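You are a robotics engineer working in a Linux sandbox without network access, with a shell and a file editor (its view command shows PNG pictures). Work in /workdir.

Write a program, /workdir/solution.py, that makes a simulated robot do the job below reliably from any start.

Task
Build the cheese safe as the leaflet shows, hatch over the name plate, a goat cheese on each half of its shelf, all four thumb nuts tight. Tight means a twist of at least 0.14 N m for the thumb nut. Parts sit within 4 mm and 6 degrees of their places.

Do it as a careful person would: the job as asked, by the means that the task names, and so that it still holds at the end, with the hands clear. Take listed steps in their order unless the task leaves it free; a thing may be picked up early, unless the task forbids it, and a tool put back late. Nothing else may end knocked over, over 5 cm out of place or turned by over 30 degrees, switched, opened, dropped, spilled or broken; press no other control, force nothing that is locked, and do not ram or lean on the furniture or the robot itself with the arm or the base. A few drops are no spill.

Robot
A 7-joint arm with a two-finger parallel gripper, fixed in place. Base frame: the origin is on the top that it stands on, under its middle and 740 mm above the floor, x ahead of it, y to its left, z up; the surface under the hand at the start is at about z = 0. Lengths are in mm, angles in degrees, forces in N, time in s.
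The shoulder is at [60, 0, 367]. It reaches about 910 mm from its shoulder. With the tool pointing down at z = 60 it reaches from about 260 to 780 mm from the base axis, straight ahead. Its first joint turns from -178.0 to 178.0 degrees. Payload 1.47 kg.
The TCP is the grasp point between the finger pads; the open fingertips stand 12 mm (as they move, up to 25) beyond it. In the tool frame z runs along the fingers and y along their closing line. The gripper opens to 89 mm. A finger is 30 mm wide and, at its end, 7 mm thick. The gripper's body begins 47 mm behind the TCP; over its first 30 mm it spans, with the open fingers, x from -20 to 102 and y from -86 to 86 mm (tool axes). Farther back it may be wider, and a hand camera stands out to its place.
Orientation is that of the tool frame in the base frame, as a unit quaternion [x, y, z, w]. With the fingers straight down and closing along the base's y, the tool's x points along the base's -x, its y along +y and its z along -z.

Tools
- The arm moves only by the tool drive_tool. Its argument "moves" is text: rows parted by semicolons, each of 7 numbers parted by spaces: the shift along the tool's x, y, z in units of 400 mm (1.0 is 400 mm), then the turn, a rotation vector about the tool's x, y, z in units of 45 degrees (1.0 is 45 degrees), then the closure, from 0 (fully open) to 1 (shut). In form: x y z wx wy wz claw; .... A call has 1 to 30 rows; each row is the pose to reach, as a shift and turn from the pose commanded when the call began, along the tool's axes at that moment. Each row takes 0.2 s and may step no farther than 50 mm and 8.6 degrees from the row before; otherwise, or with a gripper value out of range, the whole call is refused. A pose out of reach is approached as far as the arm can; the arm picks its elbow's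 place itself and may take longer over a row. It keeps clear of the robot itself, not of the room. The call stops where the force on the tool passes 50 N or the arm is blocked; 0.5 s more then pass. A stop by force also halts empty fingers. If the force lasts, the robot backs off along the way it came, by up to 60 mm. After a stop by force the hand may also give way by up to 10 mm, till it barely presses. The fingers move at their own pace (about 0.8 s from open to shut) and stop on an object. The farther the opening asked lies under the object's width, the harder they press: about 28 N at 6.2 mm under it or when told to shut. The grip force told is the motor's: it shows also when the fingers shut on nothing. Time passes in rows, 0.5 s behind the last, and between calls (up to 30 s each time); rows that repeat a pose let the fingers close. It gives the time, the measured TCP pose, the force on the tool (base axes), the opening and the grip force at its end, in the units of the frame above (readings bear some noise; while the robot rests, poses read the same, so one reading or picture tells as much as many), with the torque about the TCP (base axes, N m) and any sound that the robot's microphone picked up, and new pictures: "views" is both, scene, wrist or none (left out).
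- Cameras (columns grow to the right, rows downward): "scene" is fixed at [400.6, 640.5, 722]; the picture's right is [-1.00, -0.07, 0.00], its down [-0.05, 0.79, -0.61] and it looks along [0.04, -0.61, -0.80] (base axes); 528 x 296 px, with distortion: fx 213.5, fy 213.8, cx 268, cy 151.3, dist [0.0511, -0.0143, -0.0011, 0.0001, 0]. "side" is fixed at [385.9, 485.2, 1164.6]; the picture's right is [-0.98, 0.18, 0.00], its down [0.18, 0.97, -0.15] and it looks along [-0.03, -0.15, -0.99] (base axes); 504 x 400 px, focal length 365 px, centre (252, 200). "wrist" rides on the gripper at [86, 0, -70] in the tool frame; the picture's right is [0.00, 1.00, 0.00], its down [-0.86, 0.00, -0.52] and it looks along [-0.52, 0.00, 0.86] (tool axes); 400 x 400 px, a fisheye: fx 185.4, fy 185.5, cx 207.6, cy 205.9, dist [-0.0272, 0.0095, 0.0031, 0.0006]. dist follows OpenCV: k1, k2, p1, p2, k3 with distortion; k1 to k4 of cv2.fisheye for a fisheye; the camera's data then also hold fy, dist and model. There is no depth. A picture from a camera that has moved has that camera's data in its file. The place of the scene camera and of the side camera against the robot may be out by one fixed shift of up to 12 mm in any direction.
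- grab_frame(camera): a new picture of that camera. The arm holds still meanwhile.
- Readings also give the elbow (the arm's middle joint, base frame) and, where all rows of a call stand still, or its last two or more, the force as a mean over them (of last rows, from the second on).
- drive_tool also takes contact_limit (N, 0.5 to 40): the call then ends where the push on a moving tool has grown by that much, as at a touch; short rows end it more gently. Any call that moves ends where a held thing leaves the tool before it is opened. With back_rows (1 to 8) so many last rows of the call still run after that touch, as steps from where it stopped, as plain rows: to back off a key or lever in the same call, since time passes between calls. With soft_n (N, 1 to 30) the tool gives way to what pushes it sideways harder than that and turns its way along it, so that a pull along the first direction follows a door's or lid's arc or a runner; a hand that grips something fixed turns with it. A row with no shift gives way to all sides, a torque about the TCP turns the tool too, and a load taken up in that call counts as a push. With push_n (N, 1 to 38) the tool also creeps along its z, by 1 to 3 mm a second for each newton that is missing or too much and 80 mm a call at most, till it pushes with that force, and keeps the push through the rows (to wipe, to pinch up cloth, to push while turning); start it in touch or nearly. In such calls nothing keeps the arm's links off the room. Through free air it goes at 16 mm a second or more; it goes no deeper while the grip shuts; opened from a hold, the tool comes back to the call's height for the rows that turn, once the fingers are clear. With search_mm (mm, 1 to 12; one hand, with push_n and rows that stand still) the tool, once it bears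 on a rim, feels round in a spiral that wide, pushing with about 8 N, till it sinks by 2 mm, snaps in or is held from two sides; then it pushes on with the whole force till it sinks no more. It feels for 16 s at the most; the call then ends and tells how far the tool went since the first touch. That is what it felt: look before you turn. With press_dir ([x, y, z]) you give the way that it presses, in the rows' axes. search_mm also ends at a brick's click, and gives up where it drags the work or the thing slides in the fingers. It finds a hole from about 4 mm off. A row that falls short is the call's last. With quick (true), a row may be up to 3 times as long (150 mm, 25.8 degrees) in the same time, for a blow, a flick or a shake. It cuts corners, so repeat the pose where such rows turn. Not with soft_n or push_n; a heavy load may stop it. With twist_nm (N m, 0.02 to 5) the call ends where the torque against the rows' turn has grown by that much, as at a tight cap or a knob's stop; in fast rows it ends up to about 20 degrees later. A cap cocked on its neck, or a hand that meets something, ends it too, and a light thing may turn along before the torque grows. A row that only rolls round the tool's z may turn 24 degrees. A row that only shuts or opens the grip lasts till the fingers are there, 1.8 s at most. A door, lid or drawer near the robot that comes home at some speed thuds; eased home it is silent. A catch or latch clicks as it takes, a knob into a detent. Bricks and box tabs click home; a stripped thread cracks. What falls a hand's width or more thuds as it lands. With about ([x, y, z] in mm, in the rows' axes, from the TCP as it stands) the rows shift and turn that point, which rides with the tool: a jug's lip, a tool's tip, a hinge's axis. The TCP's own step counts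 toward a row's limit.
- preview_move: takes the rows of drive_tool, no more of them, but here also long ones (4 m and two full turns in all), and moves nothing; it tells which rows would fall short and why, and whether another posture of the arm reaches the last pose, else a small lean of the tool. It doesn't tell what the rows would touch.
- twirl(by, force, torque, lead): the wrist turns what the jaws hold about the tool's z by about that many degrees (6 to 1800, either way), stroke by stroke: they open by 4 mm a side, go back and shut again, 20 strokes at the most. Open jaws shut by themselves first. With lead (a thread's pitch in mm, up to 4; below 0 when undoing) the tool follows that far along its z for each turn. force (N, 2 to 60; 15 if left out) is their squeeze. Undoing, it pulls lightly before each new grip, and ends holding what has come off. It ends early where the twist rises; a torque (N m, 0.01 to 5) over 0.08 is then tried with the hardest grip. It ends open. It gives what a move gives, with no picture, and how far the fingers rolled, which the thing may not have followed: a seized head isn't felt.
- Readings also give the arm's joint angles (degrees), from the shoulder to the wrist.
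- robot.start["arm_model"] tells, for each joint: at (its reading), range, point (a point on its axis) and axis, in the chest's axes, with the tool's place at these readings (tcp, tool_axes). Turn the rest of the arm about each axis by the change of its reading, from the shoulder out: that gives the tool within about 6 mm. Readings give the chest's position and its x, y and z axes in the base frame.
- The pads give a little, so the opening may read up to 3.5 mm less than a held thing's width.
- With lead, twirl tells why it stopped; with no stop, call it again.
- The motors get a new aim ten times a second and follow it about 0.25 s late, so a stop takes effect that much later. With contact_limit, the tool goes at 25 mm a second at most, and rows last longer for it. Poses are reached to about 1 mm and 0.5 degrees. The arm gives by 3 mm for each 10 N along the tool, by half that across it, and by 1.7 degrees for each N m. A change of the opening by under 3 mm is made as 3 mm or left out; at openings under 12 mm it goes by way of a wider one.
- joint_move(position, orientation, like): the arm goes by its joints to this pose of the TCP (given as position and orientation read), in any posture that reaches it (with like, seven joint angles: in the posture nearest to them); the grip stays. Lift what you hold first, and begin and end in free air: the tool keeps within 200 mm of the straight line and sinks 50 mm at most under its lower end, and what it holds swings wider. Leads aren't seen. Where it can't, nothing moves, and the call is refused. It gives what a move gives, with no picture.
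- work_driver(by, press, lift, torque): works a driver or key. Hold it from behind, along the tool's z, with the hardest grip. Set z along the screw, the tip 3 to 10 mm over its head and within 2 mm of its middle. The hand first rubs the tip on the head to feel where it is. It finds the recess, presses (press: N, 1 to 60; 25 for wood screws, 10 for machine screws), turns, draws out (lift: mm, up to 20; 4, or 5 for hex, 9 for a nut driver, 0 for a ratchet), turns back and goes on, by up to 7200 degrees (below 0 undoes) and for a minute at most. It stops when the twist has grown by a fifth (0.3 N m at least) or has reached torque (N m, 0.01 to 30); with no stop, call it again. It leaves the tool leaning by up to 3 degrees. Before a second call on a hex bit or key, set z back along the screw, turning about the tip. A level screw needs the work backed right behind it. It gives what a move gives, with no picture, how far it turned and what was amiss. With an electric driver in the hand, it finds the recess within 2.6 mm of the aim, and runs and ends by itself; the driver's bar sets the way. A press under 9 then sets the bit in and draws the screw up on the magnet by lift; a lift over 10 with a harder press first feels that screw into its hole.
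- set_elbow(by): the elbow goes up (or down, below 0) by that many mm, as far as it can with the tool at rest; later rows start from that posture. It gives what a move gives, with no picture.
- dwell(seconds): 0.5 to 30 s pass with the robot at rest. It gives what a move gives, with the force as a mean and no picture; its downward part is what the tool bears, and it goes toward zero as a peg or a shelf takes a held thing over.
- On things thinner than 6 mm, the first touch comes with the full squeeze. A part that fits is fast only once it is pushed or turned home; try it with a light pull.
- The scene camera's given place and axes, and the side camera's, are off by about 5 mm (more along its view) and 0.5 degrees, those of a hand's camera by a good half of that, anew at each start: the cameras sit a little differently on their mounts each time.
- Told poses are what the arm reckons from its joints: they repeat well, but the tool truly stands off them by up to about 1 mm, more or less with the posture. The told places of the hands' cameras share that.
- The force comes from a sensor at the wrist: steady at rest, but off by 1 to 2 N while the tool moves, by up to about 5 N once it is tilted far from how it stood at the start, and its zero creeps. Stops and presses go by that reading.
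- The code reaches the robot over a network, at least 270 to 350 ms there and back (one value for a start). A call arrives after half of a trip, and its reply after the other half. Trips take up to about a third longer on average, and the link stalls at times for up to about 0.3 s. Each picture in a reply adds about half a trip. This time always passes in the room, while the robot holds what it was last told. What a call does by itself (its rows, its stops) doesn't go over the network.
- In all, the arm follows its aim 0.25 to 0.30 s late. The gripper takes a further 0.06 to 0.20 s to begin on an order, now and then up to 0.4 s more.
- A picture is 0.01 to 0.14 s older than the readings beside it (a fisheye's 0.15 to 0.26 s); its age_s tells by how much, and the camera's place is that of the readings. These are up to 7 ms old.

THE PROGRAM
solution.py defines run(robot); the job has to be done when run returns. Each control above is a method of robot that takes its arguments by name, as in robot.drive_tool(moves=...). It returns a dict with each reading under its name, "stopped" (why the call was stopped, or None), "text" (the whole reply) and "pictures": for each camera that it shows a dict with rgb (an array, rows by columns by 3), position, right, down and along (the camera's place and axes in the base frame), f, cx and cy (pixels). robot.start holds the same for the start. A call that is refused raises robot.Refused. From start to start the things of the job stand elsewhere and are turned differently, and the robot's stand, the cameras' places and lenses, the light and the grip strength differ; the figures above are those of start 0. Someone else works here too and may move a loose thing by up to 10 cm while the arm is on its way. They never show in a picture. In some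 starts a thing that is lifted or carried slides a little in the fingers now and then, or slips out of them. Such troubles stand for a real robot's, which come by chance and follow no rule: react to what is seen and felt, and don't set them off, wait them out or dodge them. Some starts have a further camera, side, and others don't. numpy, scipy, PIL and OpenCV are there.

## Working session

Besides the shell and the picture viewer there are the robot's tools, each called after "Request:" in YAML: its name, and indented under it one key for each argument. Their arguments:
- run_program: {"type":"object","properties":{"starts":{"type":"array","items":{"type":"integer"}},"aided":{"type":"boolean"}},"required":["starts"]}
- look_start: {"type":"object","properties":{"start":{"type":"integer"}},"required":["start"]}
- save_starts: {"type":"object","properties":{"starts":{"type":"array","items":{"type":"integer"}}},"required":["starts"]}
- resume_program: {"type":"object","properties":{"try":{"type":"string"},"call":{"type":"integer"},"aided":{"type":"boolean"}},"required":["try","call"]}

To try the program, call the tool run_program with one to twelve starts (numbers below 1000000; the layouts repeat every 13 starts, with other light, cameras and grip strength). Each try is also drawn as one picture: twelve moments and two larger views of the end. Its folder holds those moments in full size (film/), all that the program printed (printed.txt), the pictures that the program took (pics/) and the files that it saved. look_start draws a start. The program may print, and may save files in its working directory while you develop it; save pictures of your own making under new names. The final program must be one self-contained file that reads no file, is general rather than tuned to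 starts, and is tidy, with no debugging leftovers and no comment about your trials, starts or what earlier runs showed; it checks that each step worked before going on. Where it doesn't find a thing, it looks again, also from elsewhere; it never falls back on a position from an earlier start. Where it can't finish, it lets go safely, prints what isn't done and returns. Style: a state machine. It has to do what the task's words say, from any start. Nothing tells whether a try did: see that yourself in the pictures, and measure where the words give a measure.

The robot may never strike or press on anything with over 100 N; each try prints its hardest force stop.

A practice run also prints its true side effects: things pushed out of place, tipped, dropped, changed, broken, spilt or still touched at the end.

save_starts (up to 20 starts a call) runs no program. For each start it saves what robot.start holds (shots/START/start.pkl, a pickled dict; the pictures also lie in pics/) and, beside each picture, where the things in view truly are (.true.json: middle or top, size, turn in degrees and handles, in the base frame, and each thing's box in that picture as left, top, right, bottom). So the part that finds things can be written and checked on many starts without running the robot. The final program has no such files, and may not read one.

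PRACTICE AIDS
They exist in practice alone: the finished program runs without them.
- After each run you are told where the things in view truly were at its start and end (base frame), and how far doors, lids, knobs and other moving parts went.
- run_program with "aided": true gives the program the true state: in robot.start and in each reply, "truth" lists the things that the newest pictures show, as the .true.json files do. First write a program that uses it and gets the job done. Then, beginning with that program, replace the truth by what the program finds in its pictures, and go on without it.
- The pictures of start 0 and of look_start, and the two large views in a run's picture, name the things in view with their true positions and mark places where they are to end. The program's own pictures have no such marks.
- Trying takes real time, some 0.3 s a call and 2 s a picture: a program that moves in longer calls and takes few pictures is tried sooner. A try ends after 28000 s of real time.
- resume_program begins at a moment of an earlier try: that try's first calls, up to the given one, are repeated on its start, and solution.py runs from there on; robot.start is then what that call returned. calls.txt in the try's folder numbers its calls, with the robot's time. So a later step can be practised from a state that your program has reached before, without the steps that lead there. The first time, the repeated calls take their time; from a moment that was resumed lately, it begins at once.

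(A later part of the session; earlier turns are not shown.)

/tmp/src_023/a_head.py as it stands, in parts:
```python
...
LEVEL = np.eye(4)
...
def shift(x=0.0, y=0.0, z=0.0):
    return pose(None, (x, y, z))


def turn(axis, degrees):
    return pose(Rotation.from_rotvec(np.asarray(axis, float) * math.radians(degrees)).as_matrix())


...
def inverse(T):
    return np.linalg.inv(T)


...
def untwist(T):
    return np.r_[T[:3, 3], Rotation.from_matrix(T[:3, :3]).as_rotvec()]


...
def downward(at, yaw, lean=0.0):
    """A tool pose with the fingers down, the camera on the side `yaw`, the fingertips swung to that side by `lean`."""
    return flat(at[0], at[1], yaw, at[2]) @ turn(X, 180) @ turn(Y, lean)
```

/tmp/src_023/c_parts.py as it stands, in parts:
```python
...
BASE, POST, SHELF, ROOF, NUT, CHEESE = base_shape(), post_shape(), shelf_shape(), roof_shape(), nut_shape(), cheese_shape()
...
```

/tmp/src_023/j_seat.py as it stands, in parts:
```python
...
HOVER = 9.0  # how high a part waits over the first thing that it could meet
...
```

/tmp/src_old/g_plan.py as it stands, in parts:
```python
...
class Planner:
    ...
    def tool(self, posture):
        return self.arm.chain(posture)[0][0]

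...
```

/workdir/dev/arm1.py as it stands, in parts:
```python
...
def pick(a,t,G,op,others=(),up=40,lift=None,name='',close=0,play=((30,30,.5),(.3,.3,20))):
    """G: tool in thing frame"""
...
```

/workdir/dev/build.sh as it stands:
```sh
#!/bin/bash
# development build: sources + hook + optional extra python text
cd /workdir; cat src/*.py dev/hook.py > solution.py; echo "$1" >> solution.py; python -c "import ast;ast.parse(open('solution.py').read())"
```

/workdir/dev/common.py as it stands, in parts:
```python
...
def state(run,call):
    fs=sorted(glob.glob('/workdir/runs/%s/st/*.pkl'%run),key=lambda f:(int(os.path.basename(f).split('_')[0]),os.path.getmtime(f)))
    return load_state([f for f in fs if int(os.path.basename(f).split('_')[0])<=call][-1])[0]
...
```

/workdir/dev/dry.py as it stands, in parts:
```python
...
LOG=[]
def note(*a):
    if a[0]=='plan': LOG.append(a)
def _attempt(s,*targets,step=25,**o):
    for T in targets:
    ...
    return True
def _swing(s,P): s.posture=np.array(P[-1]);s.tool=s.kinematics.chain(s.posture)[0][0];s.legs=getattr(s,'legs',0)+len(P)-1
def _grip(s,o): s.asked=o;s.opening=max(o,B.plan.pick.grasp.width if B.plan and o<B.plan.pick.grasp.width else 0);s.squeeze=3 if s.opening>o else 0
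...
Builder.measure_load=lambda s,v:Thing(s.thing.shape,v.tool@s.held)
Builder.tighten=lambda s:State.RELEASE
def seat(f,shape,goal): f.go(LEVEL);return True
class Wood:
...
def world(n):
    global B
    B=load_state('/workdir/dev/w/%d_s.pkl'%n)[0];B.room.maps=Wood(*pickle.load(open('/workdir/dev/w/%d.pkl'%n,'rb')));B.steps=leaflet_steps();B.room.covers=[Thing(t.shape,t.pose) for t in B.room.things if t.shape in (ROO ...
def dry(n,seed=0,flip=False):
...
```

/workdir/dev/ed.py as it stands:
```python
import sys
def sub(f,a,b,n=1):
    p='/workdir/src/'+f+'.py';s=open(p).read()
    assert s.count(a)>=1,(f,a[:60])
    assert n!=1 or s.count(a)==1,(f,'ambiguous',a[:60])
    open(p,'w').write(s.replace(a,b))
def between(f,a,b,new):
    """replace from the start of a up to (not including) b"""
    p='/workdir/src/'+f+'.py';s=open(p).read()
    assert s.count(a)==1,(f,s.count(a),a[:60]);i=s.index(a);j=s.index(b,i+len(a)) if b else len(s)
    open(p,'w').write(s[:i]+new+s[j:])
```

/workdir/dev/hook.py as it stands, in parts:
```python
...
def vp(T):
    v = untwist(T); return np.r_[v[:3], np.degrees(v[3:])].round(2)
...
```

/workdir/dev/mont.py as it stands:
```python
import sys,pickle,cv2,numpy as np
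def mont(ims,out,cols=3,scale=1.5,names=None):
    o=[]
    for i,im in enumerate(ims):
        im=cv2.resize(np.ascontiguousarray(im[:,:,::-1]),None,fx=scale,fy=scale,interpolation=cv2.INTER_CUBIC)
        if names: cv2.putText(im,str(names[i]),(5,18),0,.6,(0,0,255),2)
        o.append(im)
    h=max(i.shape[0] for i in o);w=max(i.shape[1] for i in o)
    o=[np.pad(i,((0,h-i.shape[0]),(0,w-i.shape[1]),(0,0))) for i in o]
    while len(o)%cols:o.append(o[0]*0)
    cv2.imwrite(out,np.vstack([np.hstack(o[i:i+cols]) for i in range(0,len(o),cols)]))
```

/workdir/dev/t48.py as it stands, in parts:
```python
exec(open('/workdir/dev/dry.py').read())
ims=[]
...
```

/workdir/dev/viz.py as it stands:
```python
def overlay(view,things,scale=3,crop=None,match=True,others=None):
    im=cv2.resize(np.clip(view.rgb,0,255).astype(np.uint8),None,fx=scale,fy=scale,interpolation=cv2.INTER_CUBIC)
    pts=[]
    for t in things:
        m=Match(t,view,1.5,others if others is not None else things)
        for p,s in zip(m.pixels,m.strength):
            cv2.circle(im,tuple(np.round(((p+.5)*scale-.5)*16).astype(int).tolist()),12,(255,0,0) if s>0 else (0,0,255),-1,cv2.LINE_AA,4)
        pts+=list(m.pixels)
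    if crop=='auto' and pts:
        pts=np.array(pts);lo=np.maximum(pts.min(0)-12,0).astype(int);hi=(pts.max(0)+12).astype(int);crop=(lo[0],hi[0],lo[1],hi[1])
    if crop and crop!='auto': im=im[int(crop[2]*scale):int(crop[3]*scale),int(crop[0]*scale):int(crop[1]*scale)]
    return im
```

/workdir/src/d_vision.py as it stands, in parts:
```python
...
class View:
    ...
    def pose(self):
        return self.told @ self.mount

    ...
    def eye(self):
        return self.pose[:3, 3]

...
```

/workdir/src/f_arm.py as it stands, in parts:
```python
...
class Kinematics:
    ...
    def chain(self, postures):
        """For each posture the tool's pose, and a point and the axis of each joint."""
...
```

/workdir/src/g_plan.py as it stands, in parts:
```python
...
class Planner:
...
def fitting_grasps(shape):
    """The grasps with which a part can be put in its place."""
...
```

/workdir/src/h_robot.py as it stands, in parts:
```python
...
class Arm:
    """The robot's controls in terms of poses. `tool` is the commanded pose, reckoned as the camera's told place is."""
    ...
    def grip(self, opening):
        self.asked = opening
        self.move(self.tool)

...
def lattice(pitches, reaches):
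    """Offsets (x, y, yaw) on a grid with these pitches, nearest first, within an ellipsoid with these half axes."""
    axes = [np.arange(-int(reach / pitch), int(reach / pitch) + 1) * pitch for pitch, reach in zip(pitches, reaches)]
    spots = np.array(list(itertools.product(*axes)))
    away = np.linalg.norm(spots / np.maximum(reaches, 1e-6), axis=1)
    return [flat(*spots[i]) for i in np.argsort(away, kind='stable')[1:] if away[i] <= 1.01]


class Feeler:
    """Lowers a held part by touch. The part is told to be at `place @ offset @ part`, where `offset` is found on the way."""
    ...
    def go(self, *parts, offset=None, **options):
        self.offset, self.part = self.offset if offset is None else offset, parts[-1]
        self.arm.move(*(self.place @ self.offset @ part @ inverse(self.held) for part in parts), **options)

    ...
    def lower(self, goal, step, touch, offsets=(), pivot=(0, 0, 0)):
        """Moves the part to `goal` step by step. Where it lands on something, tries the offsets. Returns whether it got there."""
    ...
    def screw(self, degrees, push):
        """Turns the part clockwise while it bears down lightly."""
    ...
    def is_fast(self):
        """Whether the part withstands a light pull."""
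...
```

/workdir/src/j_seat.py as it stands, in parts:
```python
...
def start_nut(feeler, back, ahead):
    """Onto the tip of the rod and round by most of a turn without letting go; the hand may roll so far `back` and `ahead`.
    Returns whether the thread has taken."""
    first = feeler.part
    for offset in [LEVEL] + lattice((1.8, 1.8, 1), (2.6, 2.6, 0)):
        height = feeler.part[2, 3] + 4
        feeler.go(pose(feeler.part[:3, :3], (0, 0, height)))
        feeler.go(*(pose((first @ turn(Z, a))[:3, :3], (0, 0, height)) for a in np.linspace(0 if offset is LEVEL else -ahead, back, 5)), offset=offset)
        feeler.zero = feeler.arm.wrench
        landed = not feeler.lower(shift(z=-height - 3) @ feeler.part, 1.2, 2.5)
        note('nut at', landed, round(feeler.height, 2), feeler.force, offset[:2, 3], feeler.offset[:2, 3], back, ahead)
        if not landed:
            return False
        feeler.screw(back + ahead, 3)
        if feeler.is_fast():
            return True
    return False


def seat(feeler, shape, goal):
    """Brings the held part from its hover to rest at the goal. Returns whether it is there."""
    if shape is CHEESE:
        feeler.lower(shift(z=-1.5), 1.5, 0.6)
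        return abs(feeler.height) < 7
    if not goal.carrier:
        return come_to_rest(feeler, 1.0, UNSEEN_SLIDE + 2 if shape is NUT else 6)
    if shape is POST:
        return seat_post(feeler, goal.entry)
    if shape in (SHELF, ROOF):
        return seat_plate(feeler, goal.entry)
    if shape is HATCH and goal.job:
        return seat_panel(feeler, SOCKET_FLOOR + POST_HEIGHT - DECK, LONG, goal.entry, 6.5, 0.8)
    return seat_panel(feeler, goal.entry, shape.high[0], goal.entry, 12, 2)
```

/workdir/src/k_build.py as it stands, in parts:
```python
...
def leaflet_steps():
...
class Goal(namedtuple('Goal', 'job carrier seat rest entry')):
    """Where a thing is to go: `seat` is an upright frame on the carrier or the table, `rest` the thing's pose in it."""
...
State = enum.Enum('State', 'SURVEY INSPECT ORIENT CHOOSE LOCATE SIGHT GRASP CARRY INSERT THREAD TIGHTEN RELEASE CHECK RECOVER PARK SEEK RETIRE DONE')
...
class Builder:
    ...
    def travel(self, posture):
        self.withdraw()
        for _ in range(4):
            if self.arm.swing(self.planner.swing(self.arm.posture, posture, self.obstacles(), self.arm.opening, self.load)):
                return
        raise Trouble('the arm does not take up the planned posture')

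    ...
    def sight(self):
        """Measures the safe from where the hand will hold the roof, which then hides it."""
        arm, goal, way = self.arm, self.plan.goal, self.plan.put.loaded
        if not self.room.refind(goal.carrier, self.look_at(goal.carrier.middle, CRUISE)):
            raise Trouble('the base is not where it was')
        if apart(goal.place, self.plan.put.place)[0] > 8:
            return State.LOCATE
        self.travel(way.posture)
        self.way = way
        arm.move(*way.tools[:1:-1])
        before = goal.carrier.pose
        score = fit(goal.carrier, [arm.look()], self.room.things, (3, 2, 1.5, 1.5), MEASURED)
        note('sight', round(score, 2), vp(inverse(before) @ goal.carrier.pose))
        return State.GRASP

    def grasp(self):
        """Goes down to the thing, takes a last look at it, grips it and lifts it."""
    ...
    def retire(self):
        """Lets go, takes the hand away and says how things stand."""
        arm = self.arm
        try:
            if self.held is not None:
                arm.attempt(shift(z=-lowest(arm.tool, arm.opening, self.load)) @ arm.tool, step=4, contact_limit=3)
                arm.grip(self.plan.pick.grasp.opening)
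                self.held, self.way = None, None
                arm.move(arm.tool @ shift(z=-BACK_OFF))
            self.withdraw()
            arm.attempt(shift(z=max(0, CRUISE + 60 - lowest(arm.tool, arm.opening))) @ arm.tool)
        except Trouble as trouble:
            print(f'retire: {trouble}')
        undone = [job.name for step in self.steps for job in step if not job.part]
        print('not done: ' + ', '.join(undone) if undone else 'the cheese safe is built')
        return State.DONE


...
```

```bash
cd /workdir; cat > /tmp/e4.py <<'E'
exec(open('dev/ed.py').read())
between('j_seat',"    first = feeler.part\n","def seat(feeler",'''    first = feeler.part
    for offset in [LEVEL] + lattice((1.8, 1.8, 1), (2.6, 2.6, 0)):
        if feeler.is_fast():
            return True
        height = feeler.part[2, 3] + 4
        rolls = np.linspace(0 if offset is LEVEL else -ahead, back, 5)
        feeler.go(shift(z=4) @ feeler.part)
        feeler.go(*(pose((first @ turn(Z, roll))[:3, :3], (0, 0, height)) for roll in rolls), offset=offset)
        feeler.zero = feeler.arm.wrench
        landed = not feeler.lower(shift(z=-height - 3) @ feeler.part, 1.2, 2.5)
        note('nut at', landed, round(feeler.height, 2), feeler.force, offset[:2, 3], feeler.offset[:2, 3], back, ahead)
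        if landed:
            feeler.screw(back + ahead, 3)
    return feeler.is_fast()


''')
sub('k_build',"""        self.travel(way.posture)
        self.way = way
""","""        arm.grip(self.plan.pick.grasp.opening)
        self.travel(way.posture)
        self.way = way
""")
E
python /tmp/e4.py
cat > dev/smoke.py <<'E'
# offline smoke test of the seat routines with a fake arm
exec(open('/workdir/dev/common.py').read())
class FA:
    wrench=np.zeros(6);tool=downward((400,0,200),0);n=0;floor=0;fast=False;rolled=0
    def move(s,*T,**o):
        for t in T:
            d=untwist(inverse(s.tool)@t)[5]; s.tool=t; z=(s.tool@held)[2,3]-s.floor
            if z<0: s.rolled+=math.degrees(d); s.fast|=s.rolled>400
        s.n+=1;s.wrench=np.r_[0,0,(-z if s.fast else max(0,-z))/0.3,0,0,0]
    deflection=Arm.deflection
for st in leaflet_steps():
    j=st[0];g=fitting_grasps(j.shape)[0];held=inverse(g.tool);a=FA();a.tool=shift(400,0,j.entry+HOVER)@g.tool
    f=Feeler(a,held,shift(400))
    if j.shape is NUT: a.floor=6.3; print(start_nut(f,100,200),a.n,a.rolled)
    else: print(j.name,seat(f,j.shape,Goal(j,1,j.seat,LEVEL,j.entry)),a.n)
b=state('023_start49',100);K=b.arm.kinematics;q=b.arm.posture;print(vp(inverse(K.chain(q)[0][0])@K.chain(q+10*np.eye(7)[6])[0][0]))
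E
python dev/smoke.py | grep -v "pull\|screw"
python - <<'E'
s=open('/workdir/dev/dry.py').read()
s=s.replace("s.legs=getattr(s,'legs',0)+len(P)-1","s.stopped=None;return True")
s=s.replace("Builder.tighten=lambda s:State.RELEASE","Builder.tighten=lambda s:State.RELEASE\ndef start_nut(f,a,b): LOG.append((0,'roll',1,'cost %d'%(a+b)));f.go(LEVEL);return True")
s=s.replace("B.steps=leaflet_steps();","B.steps=leaflet_steps();B.planner=Planner(B.planner.arm);")
s=s.replace("    if a[0]=='plan': LOG.append(a)","    if a[0]=='plan': LOG.append(a)\n    if a[0]=='centre': LOG.append((0,'cent',1,'cost %d'%a[1]))")
open('/workdir/dev/dry.py','w').write(s)
E
export OMP_NUM_THREADS=1; (timeout 560 python dev/dry.py 0 3 5 > /tmp/d0.txt 2>&1 & timeout 560 python dev/dry.py 2,0,1 4 6 > /tmp/d1.txt 2>&1; wait); cut -c1-600 /tmp/d0.txt /tmp/d1.txt
```

```text
  [0] rest True 0 (0 0 3.6)
front left post True 26
  [0] rest True 0 (0 0 6.1)
lower back screen True 47
  [0] rest True 0 (0 0 5.6)
shelf True 25
left cheese True 7
  [0] rest True 0 (0 0 6.1)
upper back screen True 43
  [0] rest True -0 (0 0 5.6)
roof True 21
  [0] nut at True 6.3 (0 0 3.22) (0 0) (0 0) 100 200
  [0] nut at True 6.3 (0 0 4.95) (-1.8 0) (-1.8 0) 100 200
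True 70 600.0
  [0] rest True 0 (0 0 6.1)
hatch True 80
[-0.    0.01  0.    0.   -0.   10.  ]
0 cpu 68 post9.4 post3.6 post5.1 post1.1 shor2.8 shor3.5 long3.6 shel6.0 chee3.1 chee2.2 shor0.4 shor0.8 >long1.3 long0.7 roof0.0 >nut4.7 nut0.6 cent270 roll335 >nut4.0 nut0.6 cent235 roll330 >nut4.8 nut0.9 cent285 roll335 >nut5.3 nut1.5 cent290 roll330 hatc2.8 LEFT []
3 cpu 125 post1.1 post1.5 post3.2 >post3.0 post4.6 shor2.9 shor6.6 long3.5 shel1.2 chee3.4 chee3.0 shor0.3 shor1.5 >long1.9 long0.6 roof0.5 >nut4.9 nut1.2 cent235 roll335 >nut4.4 nut1.0 cent275 roll330 >nut4.6 nut2.1 cent275 roll335 >nut4.8 nut4.8 cent170 roll115 hatc1.9 LEFT []
5 cpu 101 post3.7 post3.8 post2.9 >post4.2 post1.1 shor2.8 shor5.2 long3.7 shel1.8 chee2.5 chee2.2 shor0.6 shor1.3 >long1.3 long0.8 roof0.0 >nut4.4 >nut4.2 nut0.9 cent250 roll330 >nut4.3 nut0.9 cent280 roll335 >nut5.1 nut0.9 cent290 roll330 >nut3.9 nut2.3 cent280 roll330 hatc1.6 LEFT []
2 cpu 93 post1.9 post1.1 post1.1 post1.7 shor2.6 shor3.1 long3.4 shel2.5 chee1.7 chee1.8 shor0.3 shor0.5 >long1.9 long0.6 roof0.0 >nut4.3 >nut6.7 nut0.9 cent315 roll330 >nut4.2 >nut6.0 nut0.5 cent290 roll330 >nut4.8 nut1.2 cent275 roll330 >nut4.8 nut1.2 cent275 roll330 hatc1.6 LEFT []
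4 cpu 200 post5.6 post2.3 post4.0 post1.4 shor2.5 shor2.8 long3.4 >shel6.5 shel1.1 chee2.4 chee3.2 shor0.4 shor0.4 >long1.3 long0.8 roof0.0 >nut4.4 >nut6.3 nut1.9 cent230 roll330 >nut4.7 >nut4.6 nut1.7 cent65 roll335 >nut5.1 >nut6.3 nut2.0 cent290 roll335 >nut4.9 >nut6.3 nut1.9 cent230 roll330 hatc1.6 LEFT []
6 cpu 95 post1.1 post1.6 >post4.8 post1.1 >post1.6 post1.5 shor2.5 shor2.6 long3.3 shel2.7 chee2.1 chee1.7 shor0.2 shor0.2 >long1.5 long0.4 roof0.2 >nut5.1 nut0.6 cent310 roll330 >nut6.0 nut1.1 cent280 roll330 >nut3.7 nut1.1 cent290 roll330 >nut8.6 nut1.2 cent280 roll335 hatc1.6 LEFT []
```

```bash
cd /workdir; dev/build.sh "
skipping()
_run=run
def run(robot):
    nuts=int(robot.start['pictures']['wrist']['rgb'].astype(int).sum())%5<2
    only(*((6,) if nuts else (0,1,2,3,4,5,7))); _run(robot)
def STOP(b,state): return DEV['clock']>1750
"; python -c "
exec(open('solution.py').read())"; rm -rf /tmp/src_024; cp -r src /tmp/src_024; df -h /workdir | tail -1
```

```text
/dev/vda        252G  2.9G   79G   4% /
```

Request:
run_program:
  starts: [52,54,55,56,57,58,59,60,61,62,63,64]
  aided: true

```text
start 52: the program ran to its end; ended at 942 s after 186 calls; force stops 0; side effects: none; picture: runs/024_start52/film.png
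truly, at the start (base frame, mm): slate base middle [360.0, 185.0, 92.0], turned -180.0 degrees; grooved post middle [346.0, 392.0, 73.0], turned -169.0 degrees; grooved post middle [209.0, 74.0, 73.0], turned 161.0 degrees; grooved post middle [-153.0, 259.0, 73.0], turned -137.0 degrees; grooved post middle [212.0, -10.0, 73.0], turned 5.0 degrees; short screen middle [170.0, 370.0, 39.0], turned -92.0 degrees; short screen middle [130.0, 371.0, 39.0], turned -92.0 degrees; short screen middle [90.0, 372.0, 39.0], turned -92.0 degrees; short screen middle [50.0, 374.0, 39.0], turned -92.0 degrees; long screen middle [10.0, 375.0, 39.0], turned -92.0 degrees; long screen middle [-30.0, 376.0, 39.0], turned -92.0 degrees; sliding hatch middle [-70.0, 377.0, 93.0], turned -92.0 degrees; divided shelf middle [785.0, 423.0, 17.0], turned -23.0 degrees; goat cheese middle [468.0, 357.0, 15.0], turned 100.0 degrees; goat cheese middle [441.0, 471.0, 19.0], turned -164.0 degrees; notched roof middle [612.0, 185.0, 22.0], turned -174.0 degrees
truly, at the end (base frame, mm): slate base middle [360.0, 185.0, 92.0], turned -180.0 degrees; grooved post middle [346.0, 392.0, 73.0], turned -169.0 degrees; grooved post middle [209.0, 74.0, 73.0], turned 161.0 degrees; grooved post middle [-153.0, 259.0, 73.0], turned -137.0 degrees; grooved post middle [212.0, -10.0, 73.0], turned 5.0 degrees; short screen middle [170.0, 370.0, 39.0], turned -92.0 degrees; short screen middle [130.0, 371.0, 39.0], turned -92.0 degrees; short screen middle [90.0, 372.0, 39.0], turned -92.0 degrees; short screen middle [50.0, 374.0, 39.0], turned -92.0 degrees; long screen middle [10.0, 375.0, 39.0], turned -92.0 degrees; long screen middle [-30.0, 376.0, 39.0], turned -92.0 degrees; sliding hatch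 middle [-70.0, 377.0, 93.0], turned -92.0 degrees; divided shelf middle [785.0, 423.0, 17.0], turned -23.0 degrees; goat cheese middle [468.0, 357.0, 15.0], turned 100.0 degrees; goat cheese middle [441.0, 471.0, 19.0], turned -164.0 degrees; notched roof middle [612.0, 185.0, 22.0], turned -174.0 degrees
inspect: no free way for the arm
inspect: no free way for the arm
inspect: no free way for the arm
inspect: no free way for the arm
RETIRE call 185 t 930 cpu 715
not done: front left nut, front right nut, back right nut, back left nut
 257 MB

start 54: the program ran to its end; ended at 1897 s after 1227 calls; force stops 0; side effects: safe screen is still touched; picture: runs/024_start54/film.png
truly, at the start (base frame, mm): slate base middle [428.0, -19.0, 92.0], turned 135.0 degrees; grooved post middle [523.0, 100.0, 73.0], turned -20.0 degrees; grooved post middle [529.0, 237.0, 73.0], turned 19.0 degrees; grooved post middle [508.0, 308.0, 73.0], turned -36.0 degrees; grooved post middle [246.0, 483.0, 73.0], turned 3.0 degrees; short screen middle [410.0, 226.0, 39.0], turned -135.0 degrees; short screen middle [382.0, 255.0, 39.0], turned -135.0 degrees; short screen middle [353.0, 283.0, 39.0], turned -135.0 degrees; short screen middle [325.0, 311.0, 39.0], turned -135.0 degrees; long screen middle [297.0, 339.0, 39.0], turned -135.0 degrees; long screen middle [269.0, 368.0, 39.0], turned -135.0 degrees; sliding hatch middle [240.0, 396.0, 93.0], turned -135.0 degrees; divided shelf middle [797.0, -116.0, 17.0], turned 134.0 degrees; goat cheese middle [665.0, -50.0, 15.0], turned 51.0 degrees; goat cheese middle [737.0, 50.0, 21.0], turned -15.0 degrees; notched roof middle [613.0, -244.0, 22.0], turned 161.0 degrees
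truly, at the end (base frame, mm): slate base middle [428.0, -20.0, 92.0], turned 135.0 degrees; grooved post middle [408.0, 88.0, 93.0], turned -135.0 degrees; grooved post middle [536.0, -40.0, 93.0], turned 136.0 degrees; grooved post middle [448.0, -128.0, 93.0], turned 45.0 degrees; grooved post middle [320.0, 0.0, 93.0], turned -45.0 degrees; short screen middle [492.0, -84.0, 58.0], turned 45.0 degrees; short screen middle [364.0, 45.0, 58.0], turned 45.0 degrees; short screen middle [416.0, 234.0, 86.0], turned -140.0 degrees; short screen middle [325.0, 311.0, 39.0], turned -135.0 degrees; long screen middle [384.0, -64.0, 58.0], turned 135.0 degrees; long screen middle [269.0, 368.0, 39.0], turned -135.0 degrees; sliding hatch middle [240.0, 396.0, 93.0], turned -135.0 degrees; divided shelf middle [425.0, -22.0, 107.0], turned 135.0 degrees; goat cheese middle [460.0, -52.0, 113.0], turned -84.0 degrees; goat cheese middle [397.0, 13.0, 113.0], turned 90.0 degrees; notched roof middle [613.0, -244.0, 22.0], turned 161.0 degrees
insert: the arm fell short
recover: the arm fell short
insert: stopped in row 3: the force on the tool changed by as much as was asked; the commanded pose now lies o
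insert: stopped in row 3: the force on the tool changed by as much as was asked; the commanded pose now lies o
insert: the short screen does not go in
RECOVER call 1227 t 1897 cpu 99
 269 MB

start 55: the program ran to its end; ended at 1810 s after 698 calls; force stops 0; side effects: safe knob is still touched; picture: runs/024_start55/film.png
truly, at the start (base frame, mm): slate base middle [317.0, -39.0, 92.0], turned -136.0 degrees; grooved post middle [424.0, -125.0, 73.0], turned 42.0 degrees; grooved post middle [24.0, 322.0, 15.0], turned 67.0 degrees; grooved post middle [179.0, 239.0, 79.0], turned -48.0 degrees; grooved post middle [162.0, 527.0, 73.0], turned 112.0 degrees; short screen middle [369.0, 276.0, 39.0], turned -139.0 degrees; short screen middle [343.0, 307.0, 39.0], turned -139.0 degrees; short screen middle [317.0, 337.0, 39.0], turned -139.0 degrees; short screen middle [291.0, 367.0, 39.0], turned -139.0 degrees; long screen middle [265.0, 398.0, 39.0], turned -139.0 degrees; long screen middle [239.0, 428.0, 39.0], turned -139.0 degrees; sliding hatch middle [213.0, 459.0, 93.0], turned -139.0 degrees; divided shelf middle [777.0, -57.0, 17.0], turned 136.0 degrees; goat cheese middle [672.0, 91.0, 23.0], turned 22.0 degrees; goat cheese middle [552.0, 151.0, 19.0], turned -115.0 degrees; notched roof middle [580.0, -210.0, 22.0], turned 135.0 degrees
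truly, at the end (base frame, mm): slate base middle [318.0, -39.0, 92.0], turned -136.0 degrees; grooved post middle [424.0, -125.0, 73.0], turned 42.0 degrees; grooved post middle [24.0, 322.0, 15.0], turned 67.0 degrees; grooved post middle [179.0, 239.0, 79.0], turned -48.0 degrees; grooved post middle [162.0, 527.0, 73.0], turned 112.0 degrees; short screen middle [369.0, 276.0, 39.0], turned -139.0 degrees; short screen middle [343.0, 307.0, 39.0], turned -139.0 degrees; short screen middle [317.0, 337.0, 39.0], turned -139.0 degrees; short screen middle [291.0, 367.0, 39.0], turned -139.0 degrees; long screen middle [265.0, 398.0, 39.0], turned -139.0 degrees; long screen middle [239.0, 428.0, 39.0], turned -139.0 degrees; sliding hatch middle [213.0, 459.0, 93.0], turned -139.0 degrees; divided shelf middle [777.0, -57.0, 17.0], turned 136.0 degrees; goat cheese middle [672.0, 91.0, 23.0], turned 22.0 degrees; goat cheese middle [552.0, 151.0, 19.0], turned -115.0 degrees; notched roof middle [580.0, -210.0, 22.0], turned 135.0 degrees
tighten: the nut does not get tight
RECOVER call 698 t 1810 cpu 133
 260 MB

start 56: the program ran to its end; ended at 1751 s after 1155 calls; force stops 3, the hardest at 79 N; side effects: safe screen is still touched; picture: runs/024_start56/film.png
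truly, at the start (base frame, mm): slate base middle [458.0, 196.0, 92.0], turned 173.0 degrees; grooved post middle [-83.0, 254.0, 73.0], turned 89.0 degrees; grooved post middle [366.0, 51.0, 73.0], turned -147.0 degrees; grooved post middle [272.0, 78.0, 73.0], turned -159.0 degrees; grooved post middle [179.0, 77.0, 73.0], turned -80.0 degrees; short screen middle [278.0, 339.0, 39.0], turned -97.0 degrees; short screen middle [238.0, 344.0, 39.0], turned -97.0 degrees; short screen middle [199.0, 349.0, 39.0], turned -97.0 degrees; short screen middle [159.0, 354.0, 39.0], turned -97.0 degrees; long screen middle [119.0, 360.0, 39.0], turned -97.0 degrees; long screen middle [80.0, 365.0, 39.0], turned -97.0 degrees; sliding hatch middle [40.0, 370.0, 93.0], turned -97.0 degrees; divided shelf middle [801.0, 373.0, 17.0], turned -174.0 degrees; goat cheese middle [656.0, 464.0, 19.0], turned -3.0 degrees; goat cheese middle [402.0, 395.0, 15.0], turned 126.0 degrees; notched roof middle [708.0, 202.0, 22.0], turned -178.0 degrees
truly, at the end (base frame, mm): slate base middle [458.0, 196.0, 92.0], turned 173.0 degrees; grooved post middle [361.0, 145.0, 93.0], turned -6.0 degrees; grooved post middle [461.0, -22.0, 73.0], turned -1.0 degrees; grooved post middle [555.0, 247.0, 93.0], turned 175.0 degrees; grooved post middle [376.0, 268.0, 93.0], turned -96.0 degrees; short screen middle [544.0, 179.0, 58.0], turned 84.0 degrees; short screen middle [277.0, 328.0, 255.0], turned -98.0 degrees; short screen middle [198.0, 349.0, 39.0], turned -98.0 degrees; short screen middle [158.0, 354.0, 39.0], turned -98.0 degrees; long screen middle [119.0, 360.0, 39.0], turned -98.0 degrees; long screen middle [79.0, 365.0, 39.0], turned -98.0 degrees; sliding hatch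 middle [39.0, 370.0, 93.0], turned -98.0 degrees; divided shelf middle [801.0, 373.0, 17.0], turned -174.0 degrees; goat cheese middle [656.0, 464.0, 19.0], turned -3.0 degrees; goat cheese middle [402.0, 395.0, 15.0], turned 126.0 degrees; notched roof middle [708.0, 202.0, 22.0], turned -178.0 degrees
carry: the short screen cannot go to its place as it is held
insert: the arm fell short
insert: stopped in row 2: the force on the tool changed by as much as was asked; the commanded pose now lies o
insert: the arm fell short
RECOVER call 1152 t 1741 cpu 144
CARRY call 1155 t 1751 cpu 144
 269 MB

start 57: the program ran to its end; ended at 1763 s after 727 calls; force stops 0; side effects: safe knob is still touched; picture: runs/024_start57/film.png
truly, at the start (base frame, mm): slate base middle [235.0, -310.0, 92.0], turned 90.0 degrees; grooved post middle [218.0, 144.0, 15.0], turned 95.0 degrees; grooved post middle [93.0, -188.0, 73.0], turned -114.0 degrees; grooved post middle [189.0, -6.0, 73.0], turned -2.0 degrees; grooved post middle [245.0, 66.0, 79.0], turned -90.0 degrees; short screen middle [395.0, -118.0, 39.0], turned -177.0 degrees; short screen middle [393.0, -78.0, 39.0], turned -177.0 degrees; short screen middle [390.0, -38.0, 39.0], turned -176.0 degrees; short screen middle [388.0, 2.0, 39.0], turned -176.0 degrees; long screen middle [385.0, 41.0, 39.0], turned -176.0 degrees; long screen middle [383.0, 81.0, 39.0], turned -176.0 degrees; sliding hatch middle [381.0, 121.0, 93.0], turned -176.0 degrees; divided shelf middle [447.0, -629.0, 17.0], turned 82.0 degrees; goat cheese middle [491.0, -431.0, 23.0], turned 12.0 degrees; goat cheese middle [491.0, -334.0, 23.0], turned 34.0 degrees; notched roof middle [265.0, -605.0, 22.0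], turned 93.0 degrees
truly, at the end (base frame, mm): slate base middle [235.0, -309.0, 92.0], turned 90.0 degrees; grooved post middle [218.0, 144.0, 15.0], turned 95.0 degrees; grooved post middle [93.0, -188.0, 73.0], turned -114.0 degrees; grooved post middle [189.0, -6.0, 73.0], turned -2.0 degrees; grooved post middle [245.0, 66.0, 79.0], turned -90.0 degrees; short screen middle [395.0, -118.0, 39.0], turned -177.0 degrees; short screen middle [393.0, -78.0, 39.0], turned -177.0 degrees; short screen middle [390.0, -38.0, 39.0], turned -176.0 degrees; short screen middle [388.0, 2.0, 39.0], turned -176.0 degrees; long screen middle [385.0, 41.0, 39.0], turned -176.0 degrees; long screen middle [383.0, 81.0, 39.0], turned -176.0 degrees; sliding hatch middle [381.0, 121.0, 93.0], turned -176.0 degrees; divided shelf middle [447.0, -629.0, 17.0], turned 82.0 degrees; goat cheese middle [491.0, -431.0, 23.0], turned 12.0 degrees; goat cheese middle [491.0, -334.0, 23.0], turned 34.0 degrees; notched roof middle [265.0, -605.0, 22.0], turned 93.0 degrees
  [727] twist 19.2 (-0.2 -0.1 -0.1 0 -0.01 0.18)
RELEASE call 727 t 1763 cpu 141
 252 MB

start 58: the program ran to its end; ended at 1799 s after 786 calls; force stops 0; side effects: safe knob is still touched; picture: runs/024_start58/film.png
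truly, at the start (base frame, mm): slate base middle [458.0, 1.0, 92.0], turned 140.0 degrees; grooved post middle [296.0, 140.0, 79.0], turned -49.0 degrees; grooved post middle [232.0, 67.0, 15.0], turned 73.0 degrees; grooved post middle [222.0, 225.0, 37.0], turned -139.0 degrees; grooved post middle [116.0, 367.0, 73.0], turned -153.0 degrees; short screen middle [442.0, 246.0, 39.0], turned -130.0 degrees; short screen middle [411.0, 272.0, 39.0], turned -130.0 degrees; short screen middle [381.0, 298.0, 39.0], turned -130.0 degrees; short screen middle [350.0, 324.0, 39.0], turned -130.0 degrees; long screen middle [319.0, 350.0, 39.0], turned -130.0 degrees; long screen middle [290.0, 376.0, 39.0], turned -130.0 degrees; sliding hatch middle [259.0, 401.0, 93.0], turned -130.0 degrees; divided shelf middle [801.0, -123.0, 17.0], turned 135.0 degrees; goat cheese middle [727.0, 4.0, 22.0], turned 14.0 degrees; goat cheese middle [688.0, 103.0, 20.0], turned 149.0 degrees; notched roof middle [632.0, -198.0, 22.0], turned 136.0 degrees
truly, at the end (base frame, mm): slate base middle [458.0, 2.0, 92.0], turned 140.0 degrees; grooved post middle [296.0, 140.0, 79.0], turned -49.0 degrees; grooved post middle [232.0, 67.0, 15.0], turned 73.0 degrees; grooved post middle [222.0, 225.0, 37.0], turned -139.0 degrees; grooved post middle [116.0, 367.0, 73.0], turned -153.0 degrees; short screen middle [442.0, 246.0, 39.0], turned -130.0 degrees; short screen middle [411.0, 272.0, 39.0], turned -130.0 degrees; short screen middle [381.0, 298.0, 39.0], turned -130.0 degrees; short screen middle [350.0, 324.0, 39.0], turned -130.0 degrees; long screen middle [319.0, 350.0, 39.0], turned -130.0 degrees; long screen middle [290.0, 376.0, 39.0], turned -130.0 degrees;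 sliding hatch middle [259.0, 401.0, 93.0], turned -130.0 degrees; divided shelf middle [801.0, -123.0, 17.0], turned 135.0 degrees; goat cheese middle [727.0, 4.0, 22.0], turned 14.0 degrees; goat cheese middle [688.0, 103.0, 20.0], turned 149.0 degrees; notched roof middle [632.0, -198.0, 22.0], turned 136.0 degrees
grasp: stopped in row 22: the held thing left the tool; the commanded pose is now the measured one
  [784] pull 2.39
TIGHTEN call 786 t 1798 cpu 171
 257 MB

start 59: the program ran to its end; ended at 1761 s after 890 calls; force stops 0; side effects: none; picture: runs/024_start59/film.png
truly, at the start (base frame, mm): slate base middle [442.0, -46.0, 92.0], turned 134.0 degrees; grooved post middle [242.0, 100.0, 29.0], turned 45.0 degrees; grooved post middle [278.0, 13.0, 73.0], turned 115.0 degrees; grooved post middle [179.0, 354.0, 15.0], turned -17.0 degrees; grooved post middle [100.0, 296.0, 73.0], turned 136.0 degrees; short screen middle [446.0, 191.0, 39.0], turned -135.0 degrees; short screen middle [417.0, 220.0, 39.0], turned -135.0 degrees; short screen middle [389.0, 248.0, 39.0], turned -135.0 degrees; short screen middle [361.0, 276.0, 39.0], turned -135.0 degrees; long screen middle [333.0, 305.0, 39.0], turned -135.0 degrees; long screen middle [304.0, 333.0, 39.0], turned -135.0 degrees; sliding hatch middle [276.0, 362.0, 93.0], turned -135.0 degrees; divided shelf middle [835.0, -167.0, 17.0], turned 137.0 degrees; goat cheese middle [608.0, -4.0, 15.0], turned 60.0 degrees; goat cheese middle [715.0, 73.0, 21.0], turned 76.0 degrees; notched roof middle [664.0, -282.0, 22.0], turned 145.0 degrees
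truly, at the end (base frame, mm): slate base middle [442.0, -46.0, 92.0], turned 134.0 degrees; grooved post middle [461.0, -154.0, 93.0], turned 44.0 degrees; grooved post middle [550.0, -67.0, 93.0], turned 134.0 degrees; grooved post middle [335.0, -25.0, 93.0], turned -46.0 degrees; grooved post middle [424.0, 62.0, 93.0], turned -135.0 degrees; short screen middle [505.0, -110.0, 58.0], turned 45.0 degrees; short screen middle [380.0, 19.0, 58.0], turned 44.0 degrees; short screen middle [389.0, 248.0, 39.0], turned -135.0 degrees; short screen middle [361.0, 276.0, 39.0], turned -135.0 degrees; long screen middle [397.0, -90.0, 58.0], turned 134.0 degrees; long screen middle [304.0, 333.0, 39.0], turned -135.0 degrees; sliding hatch middle [276.0, 362.0, 93.0], turned -135.0 degrees; divided shelf middle [439.0, -49.0, 108.0], turned 134.0 degrees; goat cheese middle [411.0, -13.0, 114.0], turned 14.0 degrees; goat cheese middle [715.0, 73.0, 21.0], turned 76.0 degrees; notched roof middle [664.0, -282.0, 22.0], turned 145.0 degrees
locate: no free way for the arm
locate: no free way for the arm
locate: no free way for the arm
locate: no free way for the arm
RECOVER call 889 t 1749 cpu 391
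CHOOSE call 890 t 1760 cpu 391
 260 MB

start 60: the program ran to its end; ended at 1431 s after 929 calls; force stops 0; side effects: none; picture: runs/024_start60/film.png
truly, at the start (base frame, mm): slate base middle [364.0, -111.0, 92.0], turned 53.0 degrees; grooved post middle [197.0, 408.0, 73.0], turned 126.0 degrees; grooved post middle [438.0, 49.0, 73.0], turned -132.0 degrees; grooved post middle [507.0, -23.0, 73.0], turned 134.0 degrees; grooved post middle [138.0, 336.0, 73.0], turned 28.0 degrees; short screen middle [445.0, 191.0, 39.0], turned -135.0 degrees; short screen middle [417.0, 219.0, 39.0], turned -135.0 degrees; short screen middle [389.0, 248.0, 39.0], turned -135.0 degrees; short screen middle [361.0, 276.0, 39.0], turned -135.0 degrees; long screen middle [332.0, 304.0, 39.0], turned -135.0 degrees; long screen middle [304.0, 332.0, 39.0], turned -135.0 degrees; sliding hatch middle [276.0, 361.0, 93.0], turned -135.0 degrees; divided shelf middle [849.0, -172.0, 17.0], turned 136.0 degrees; goat cheese middle [634.0, 161.0, 15.0], turned 55.0 degrees; goat cheese middle [698.0, -74.0, 15.0], turned -118.0 degrees; notched roof middle [629.0, -196.0, 22.0], turned 137.0 degrees
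truly, at the end (base frame, mm): slate base middle [364.0, -111.0, 92.0], turned 53.0 degrees; grooved post middle [260.0, -145.0, 93.0], turned -37.0 degrees; grooved post middle [359.0, -220.0, 93.0], turned 54.0 degrees; grooved post middle [468.0, -77.0, 93.0], turned 143.0 degrees; grooved post middle [369.0, -2.0, 93.0], turned -128.0 degrees; short screen middle [417.0, -39.0, 58.0], turned -37.0 degrees; short screen middle [309.0, -183.0, 58.0], turned 142.0 degrees; short screen middle [389.0, 247.0, 39.0], turned -135.0 degrees; short screen middle [361.0, 276.0, 39.0], turned -135.0 degrees; long screen middle [313.0, -74.0, 58.0], turned -127.0 degrees; long screen middle [304.0, 332.0, 39.0], turned -135.0 degrees; sliding hatch middle [276.0, 361.0, 93.0], turned -135.0 degrees; divided shelf middle [873.0, -218.0, 17.0], turned 135.0 degrees; goat cheese middle [634.0, 161.0, 15.0], turned 55.0 degrees; goat cheese middle [343.0, -160.0, 40.0], turned 66.0 degrees; notched roof middle [629.0, -196.0, 22.0], turned 137.0 degrees
the cheese is lost from sight
survey: no free way for the arm
survey: no free way for the arm
survey: no free way for the arm
RETIRE call 928 t 1430 cpu 150
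not done: left cheese, right cheese, upper back screen, upper left screen, upper right screen, roof, hatch
 386 MB

start 61: the program ran to its end; ended at 1755 s after 788 calls; force stops 0; side effects: safe knob is still touched; picture: runs/024_start61/film.png
truly, at the start (base frame, mm): slate base middle [285.0, -360.0, 92.0], turned 90.0 degrees; grooved post middle [116.0, -268.0, 73.0], turned 100.0 degrees; grooved post middle [285.0, 109.0, 73.0], turned 98.0 degrees; grooved post middle [88.0, -200.0, 73.0], turned 150.0 degrees; grooved post middle [287.0, 30.0, 79.0], turned -90.0 degrees; short screen middle [430.0, -208.0, 39.0], turned -180.0 degrees; short screen middle [430.0, -168.0, 39.0], turned -180.0 degrees; short screen middle [430.0, -128.0, 39.0], turned -180.0 degrees; short screen middle [430.0, -88.0, 39.0], turned -180.0 degrees; long screen middle [430.0, -48.0, 39.0], turned -180.0 degrees; long screen middle [430.0, -8.0, 39.0], turned -180.0 degrees; sliding hatch middle [429.0, 32.0, 93.0], turned -180.0 degrees; divided shelf middle [493.0, -709.0, 17.0], turned 108.0 degrees; goat cheese middle [535.0, -480.0, 23.0], turned -122.0 degrees; goat cheese middle [521.0, -354.0, 15.0], turned 5.0 degrees; notched roof middle [310.0, -630.0, 22.0], turned 90.0 degrees
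truly, at the end (base frame, mm): slate base middle [285.0, -359.0, 92.0], turned 90.0 degrees; grooved post middle [116.0, -268.0, 73.0], turned 100.0 degrees; grooved post middle [285.0, 109.0, 73.0], turned 98.0 degrees; grooved post middle [88.0, -200.0, 73.0], turned 150.0 degrees; grooved post middle [287.0, 30.0, 79.0], turned -90.0 degrees; short screen middle [430.0, -208.0, 39.0], turned -180.0 degrees; short screen middle [430.0, -168.0, 39.0], turned -180.0 degrees; short screen middle [430.0, -128.0, 39.0], turned -180.0 degrees; short screen middle [430.0, -88.0, 39.0], turned -180.0 degrees; long screen middle [430.0, -48.0, 39.0], turned -180.0 degrees; long screen middle [430.0, -8.0, 39.0], turned -180.0 degrees; sliding hatch middle [429.0, 32.0, 93.0], turned -180.0 degrees; divided shelf middle [493.0, -709.0, 17.0], turned 108.0 degrees; goat cheese middle [535.0, -480.0, 23.0], turned -122.0 degrees; goat cheese middle [521.0, -354.0, 15.0], turned 5.0 degrees; notched roof middle [342.0, -640.0, 22.0], turned 81.0 degrees
grasp: stopped in row 7: the held thing left the tool; the commanded pose is now the measured one
grasp: the fingers met something at the nut
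CARRY call 782 t 1743 cpu 137
INSERT call 788 t 1755 cpu 137
 258 MB

start 62: the program ran to its end; ended at 1753 s after 801 calls; force stops 0; side effects: none; picture: runs/024_start62/film.png
truly, at the start (base frame, mm): slate base middle [430.0, 63.0, 92.0], turned 88.0 degrees; grooved post middle [348.0, 360.0, 73.0], turned -160.0 degrees; grooved post middle [489.0, 273.0, 73.0], turned 135.0 degrees; grooved post middle [426.0, 234.0, 73.0], turned -20.0 degrees; grooved post middle [340.0, 292.0, 73.0], turned -55.0 degrees; short screen middle [265.0, 337.0, 39.0], turned -89.0 degrees; short screen middle [225.0, 336.0, 39.0], turned -89.0 degrees; short screen middle [185.0, 336.0, 39.0], turned -89.0 degrees; short screen middle [145.0, 336.0, 39.0], turned -89.0 degrees; long screen middle [105.0, 335.0, 39.0], turned -89.0 degrees; long screen middle [65.0, 335.0, 39.0], turned -89.0 degrees; sliding hatch middle [25.0, 335.0, 93.0], turned -89.0 degrees; divided shelf middle [799.0, 397.0, 17.0], turned -175.0 degrees; goat cheese middle [414.0, 388.0, 15.0], turned 72.0 degrees; goat cheese middle [566.0, 326.0, 15.0], turned 24.0 degrees; notched roof middle [740.0, 201.0, 22.0], turned 176.0 degrees
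truly, at the end (base frame, mm): slate base middle [429.0, 63.0, 92.0], turned 88.0 degrees; grooved post middle [348.0, 360.0, 73.0], turned -160.0 degrees; grooved post middle [489.0, 273.0, 73.0], turned 135.0 degrees; grooved post middle [426.0, 234.0, 73.0], turned -20.0 degrees; grooved post middle [340.0, 292.0, 73.0], turned -55.0 degrees; short screen middle [265.0, 337.0, 39.0], turned -89.0 degrees; short screen middle [225.0, 336.0, 39.0], turned -89.0 degrees; short screen middle [185.0, 336.0, 39.0], turned -89.0 degrees; short screen middle [145.0, 336.0, 39.0], turned -89.0 degrees; long screen middle [105.0, 335.0, 39.0], turned -89.0 degrees; long screen middle [65.0, 335.0, 39.0], turned -89.0 degrees; sliding hatch middle [25.0, 335.0, 93.0], turned -89.0 degrees; divided shelf middle [799.0, 397.0, 17.0], turned -175.0 degrees; goat cheese middle [414.0, 388.0, 15.0], turned 72.0 degrees; goat cheese middle [566.0, 326.0, 15.0], turned 24.0 degrees; notched roof middle [740.0, 201.0, 22.0], turned 176.0 degrees
grasp: stopped in row 5: the held thing left the tool; the commanded pose is now the measured one
grasp: the arm does not take up the planned posture
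  [801] plan nut None cost 5.2 (-19.97 -0 36.1 -0 145 0) (460 -180 0)
GRASP call 801 t 1752 cpu 166
 267 MB

start 63: the program ran to its end; ended at 1758 s after 1129 calls; force stops 0; side effects: safe door is still touched; picture: runs/024_start63/film.png
truly, at the start (base frame, mm): slate base middle [411.0, -65.0, 92.0], turned -133.0 degrees; grooved post middle [138.0, 311.0, 73.0], turned 18.0 degrees; grooved post middle [267.0, 5.0, 73.0], turned 61.0 degrees; grooved post middle [463.0, 353.0, 73.0], turned 89.0 degrees; grooved post middle [157.0, 387.0, 73.0], turned 37.0 degrees; short screen middle [445.0, 191.0, 39.0], turned -135.0 degrees; short screen middle [417.0, 219.0, 39.0], turned -135.0 degrees; short screen middle [389.0, 248.0, 39.0], turned -135.0 degrees; short screen middle [361.0, 276.0, 39.0], turned -135.0 degrees; long screen middle [332.0, 304.0, 39.0], turned -135.0 degrees; long screen middle [304.0, 332.0, 39.0], turned -135.0 degrees; sliding hatch middle [276.0, 361.0, 93.0], turned -135.0 degrees; divided shelf middle [828.0, -206.0, 17.0], turned 141.0 degrees; goat cheese middle [720.0, -60.0, 20.0], turned -20.0 degrees; goat cheese middle [649.0, 7.0, 19.0], turned -124.0 degrees; notched roof middle [654.0, -297.0, 22.0], turned 137.0 degrees
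truly, at the end (base frame, mm): slate base middle [411.0, -65.0, 92.0], turned -133.0 degrees; grooved post middle [428.0, 43.0, 93.0], turned -133.0 degrees; grooved post middle [519.0, -43.0, 93.0], turned 137.0 degrees; grooved post middle [395.0, -174.0, 93.0], turned 47.0 degrees; grooved post middle [304.0, -89.0, 93.0], turned -43.0 degrees; short screen middle [473.0, 1.0, 58.0], turned -43.0 degrees; short screen middle [350.0, -132.0, 58.0], turned -43.0 degrees; short screen middle [473.0, 0.0, 131.0], turned 137.0 degrees; short screen middle [350.0, -131.0, 131.0], turned 137.0 degrees; long screen middle [456.0, -109.0, 58.0], turned -133.0 degrees; long screen middle [456.0, -108.0, 131.0], turned 47.0 degrees; sliding hatch middle [366.0, -23.0, 113.0], turned 47.0 degrees; divided shelf middle [415.0, -69.0, 107.0], turned -134.0 degrees; goat cheese middle [442.0, -34.0, 113.0], turned 148.0 degrees; goat cheese middle [380.0, -99.0, 113.0], turned -18.0 degrees; notched roof middle [412.0, -66.0, 187.0], turned -133.0 degrees
grasp: the cheese is not where it was
  [1128] seat True height 3.1 (2.32 0.42 0.42 0.37 0.82 0.01) (-1.1 -0.6 7.3)
RELEASE call 1129 t 1758 cpu 122
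 269 MB

start 64: the program ran to its end; ended at 1796 s after 746 calls; force stops 0; side effects: safe knob is still touched; picture: runs/024_start64/film.png
truly, at the start (base frame, mm): slate base middle [421.0, -18.0, 92.0], turned 135.0 degrees; grooved post middle [555.0, 214.0, 73.0], turned -90.0 degrees; grooved post middle [140.0, 429.0, 73.0], turned 46.0 degrees; grooved post middle [70.0, 321.0, 15.0], turned 0.0 degrees; grooved post middle [18.0, 257.0, 73.0], turned 123.0 degrees; short screen middle [425.0, 237.0, 39.0], turned -138.0 degrees; short screen middle [398.0, 267.0, 39.0], turned -138.0 degrees; short screen middle [371.0, 296.0, 39.0], turned -138.0 degrees; short screen middle [344.0, 326.0, 39.0], turned -138.0 degrees; long screen middle [318.0, 356.0, 39.0], turned -138.0 degrees; long screen middle [291.0, 386.0, 39.0], turned -138.0 degrees; sliding hatch middle [264.0, 415.0, 93.0], turned -138.0 degrees; divided shelf middle [789.0, -130.0, 17.0], turned 136.0 degrees; goat cheese middle [587.0, 18.0, 15.0], turned -1.0 degrees; goat cheese middle [651.0, 130.0, 21.0], turned -61.0 degrees; notched roof middle [632.0, -249.0, 22.0], turned 136.0 degrees
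truly, at the end (base frame, mm): slate base middle [421.0, -17.0, 92.0], turned 135.0 degrees; grooved post middle [555.0, 214.0, 73.0], turned -90.0 degrees; grooved post middle [140.0, 429.0, 73.0], turned 46.0 degrees; grooved post middle [70.0, 321.0, 15.0], turned 0.0 degrees; grooved post middle [18.0, 257.0, 73.0], turned 123.0 degrees; short screen middle [425.0, 237.0, 39.0], turned -138.0 degrees; short screen middle [398.0, 267.0, 39.0], turned -138.0 degrees; short screen middle [371.0, 296.0, 39.0], turned -138.0 degrees; short screen middle [344.0, 326.0, 39.0], turned -138.0 degrees; long screen middle [318.0, 356.0, 39.0], turned -138.0 degrees; long screen middle [291.0, 386.0, 39.0], turned -138.0 degrees; sliding hatch middle [264.0, 415.0, 93.0], turned -138.0 degrees; divided shelf middle [789.0, -130.0, 17.0], turned 136.0 degrees; goat cheese middle [657.0, -16.0, 15.0], turned -3.0 degrees; goat cheese middle [651.0, 130.0, 21.0], turned -61.0 degrees; notched roof middle [632.0, -249.0, 22.0], turned 136.0 degrees
  [746] twist 18.7 (0.1 -0.1 0.3 -0.01 0.02 0.2)
RELEASE call 746 t 1796 cpu 121
 251 MB
```

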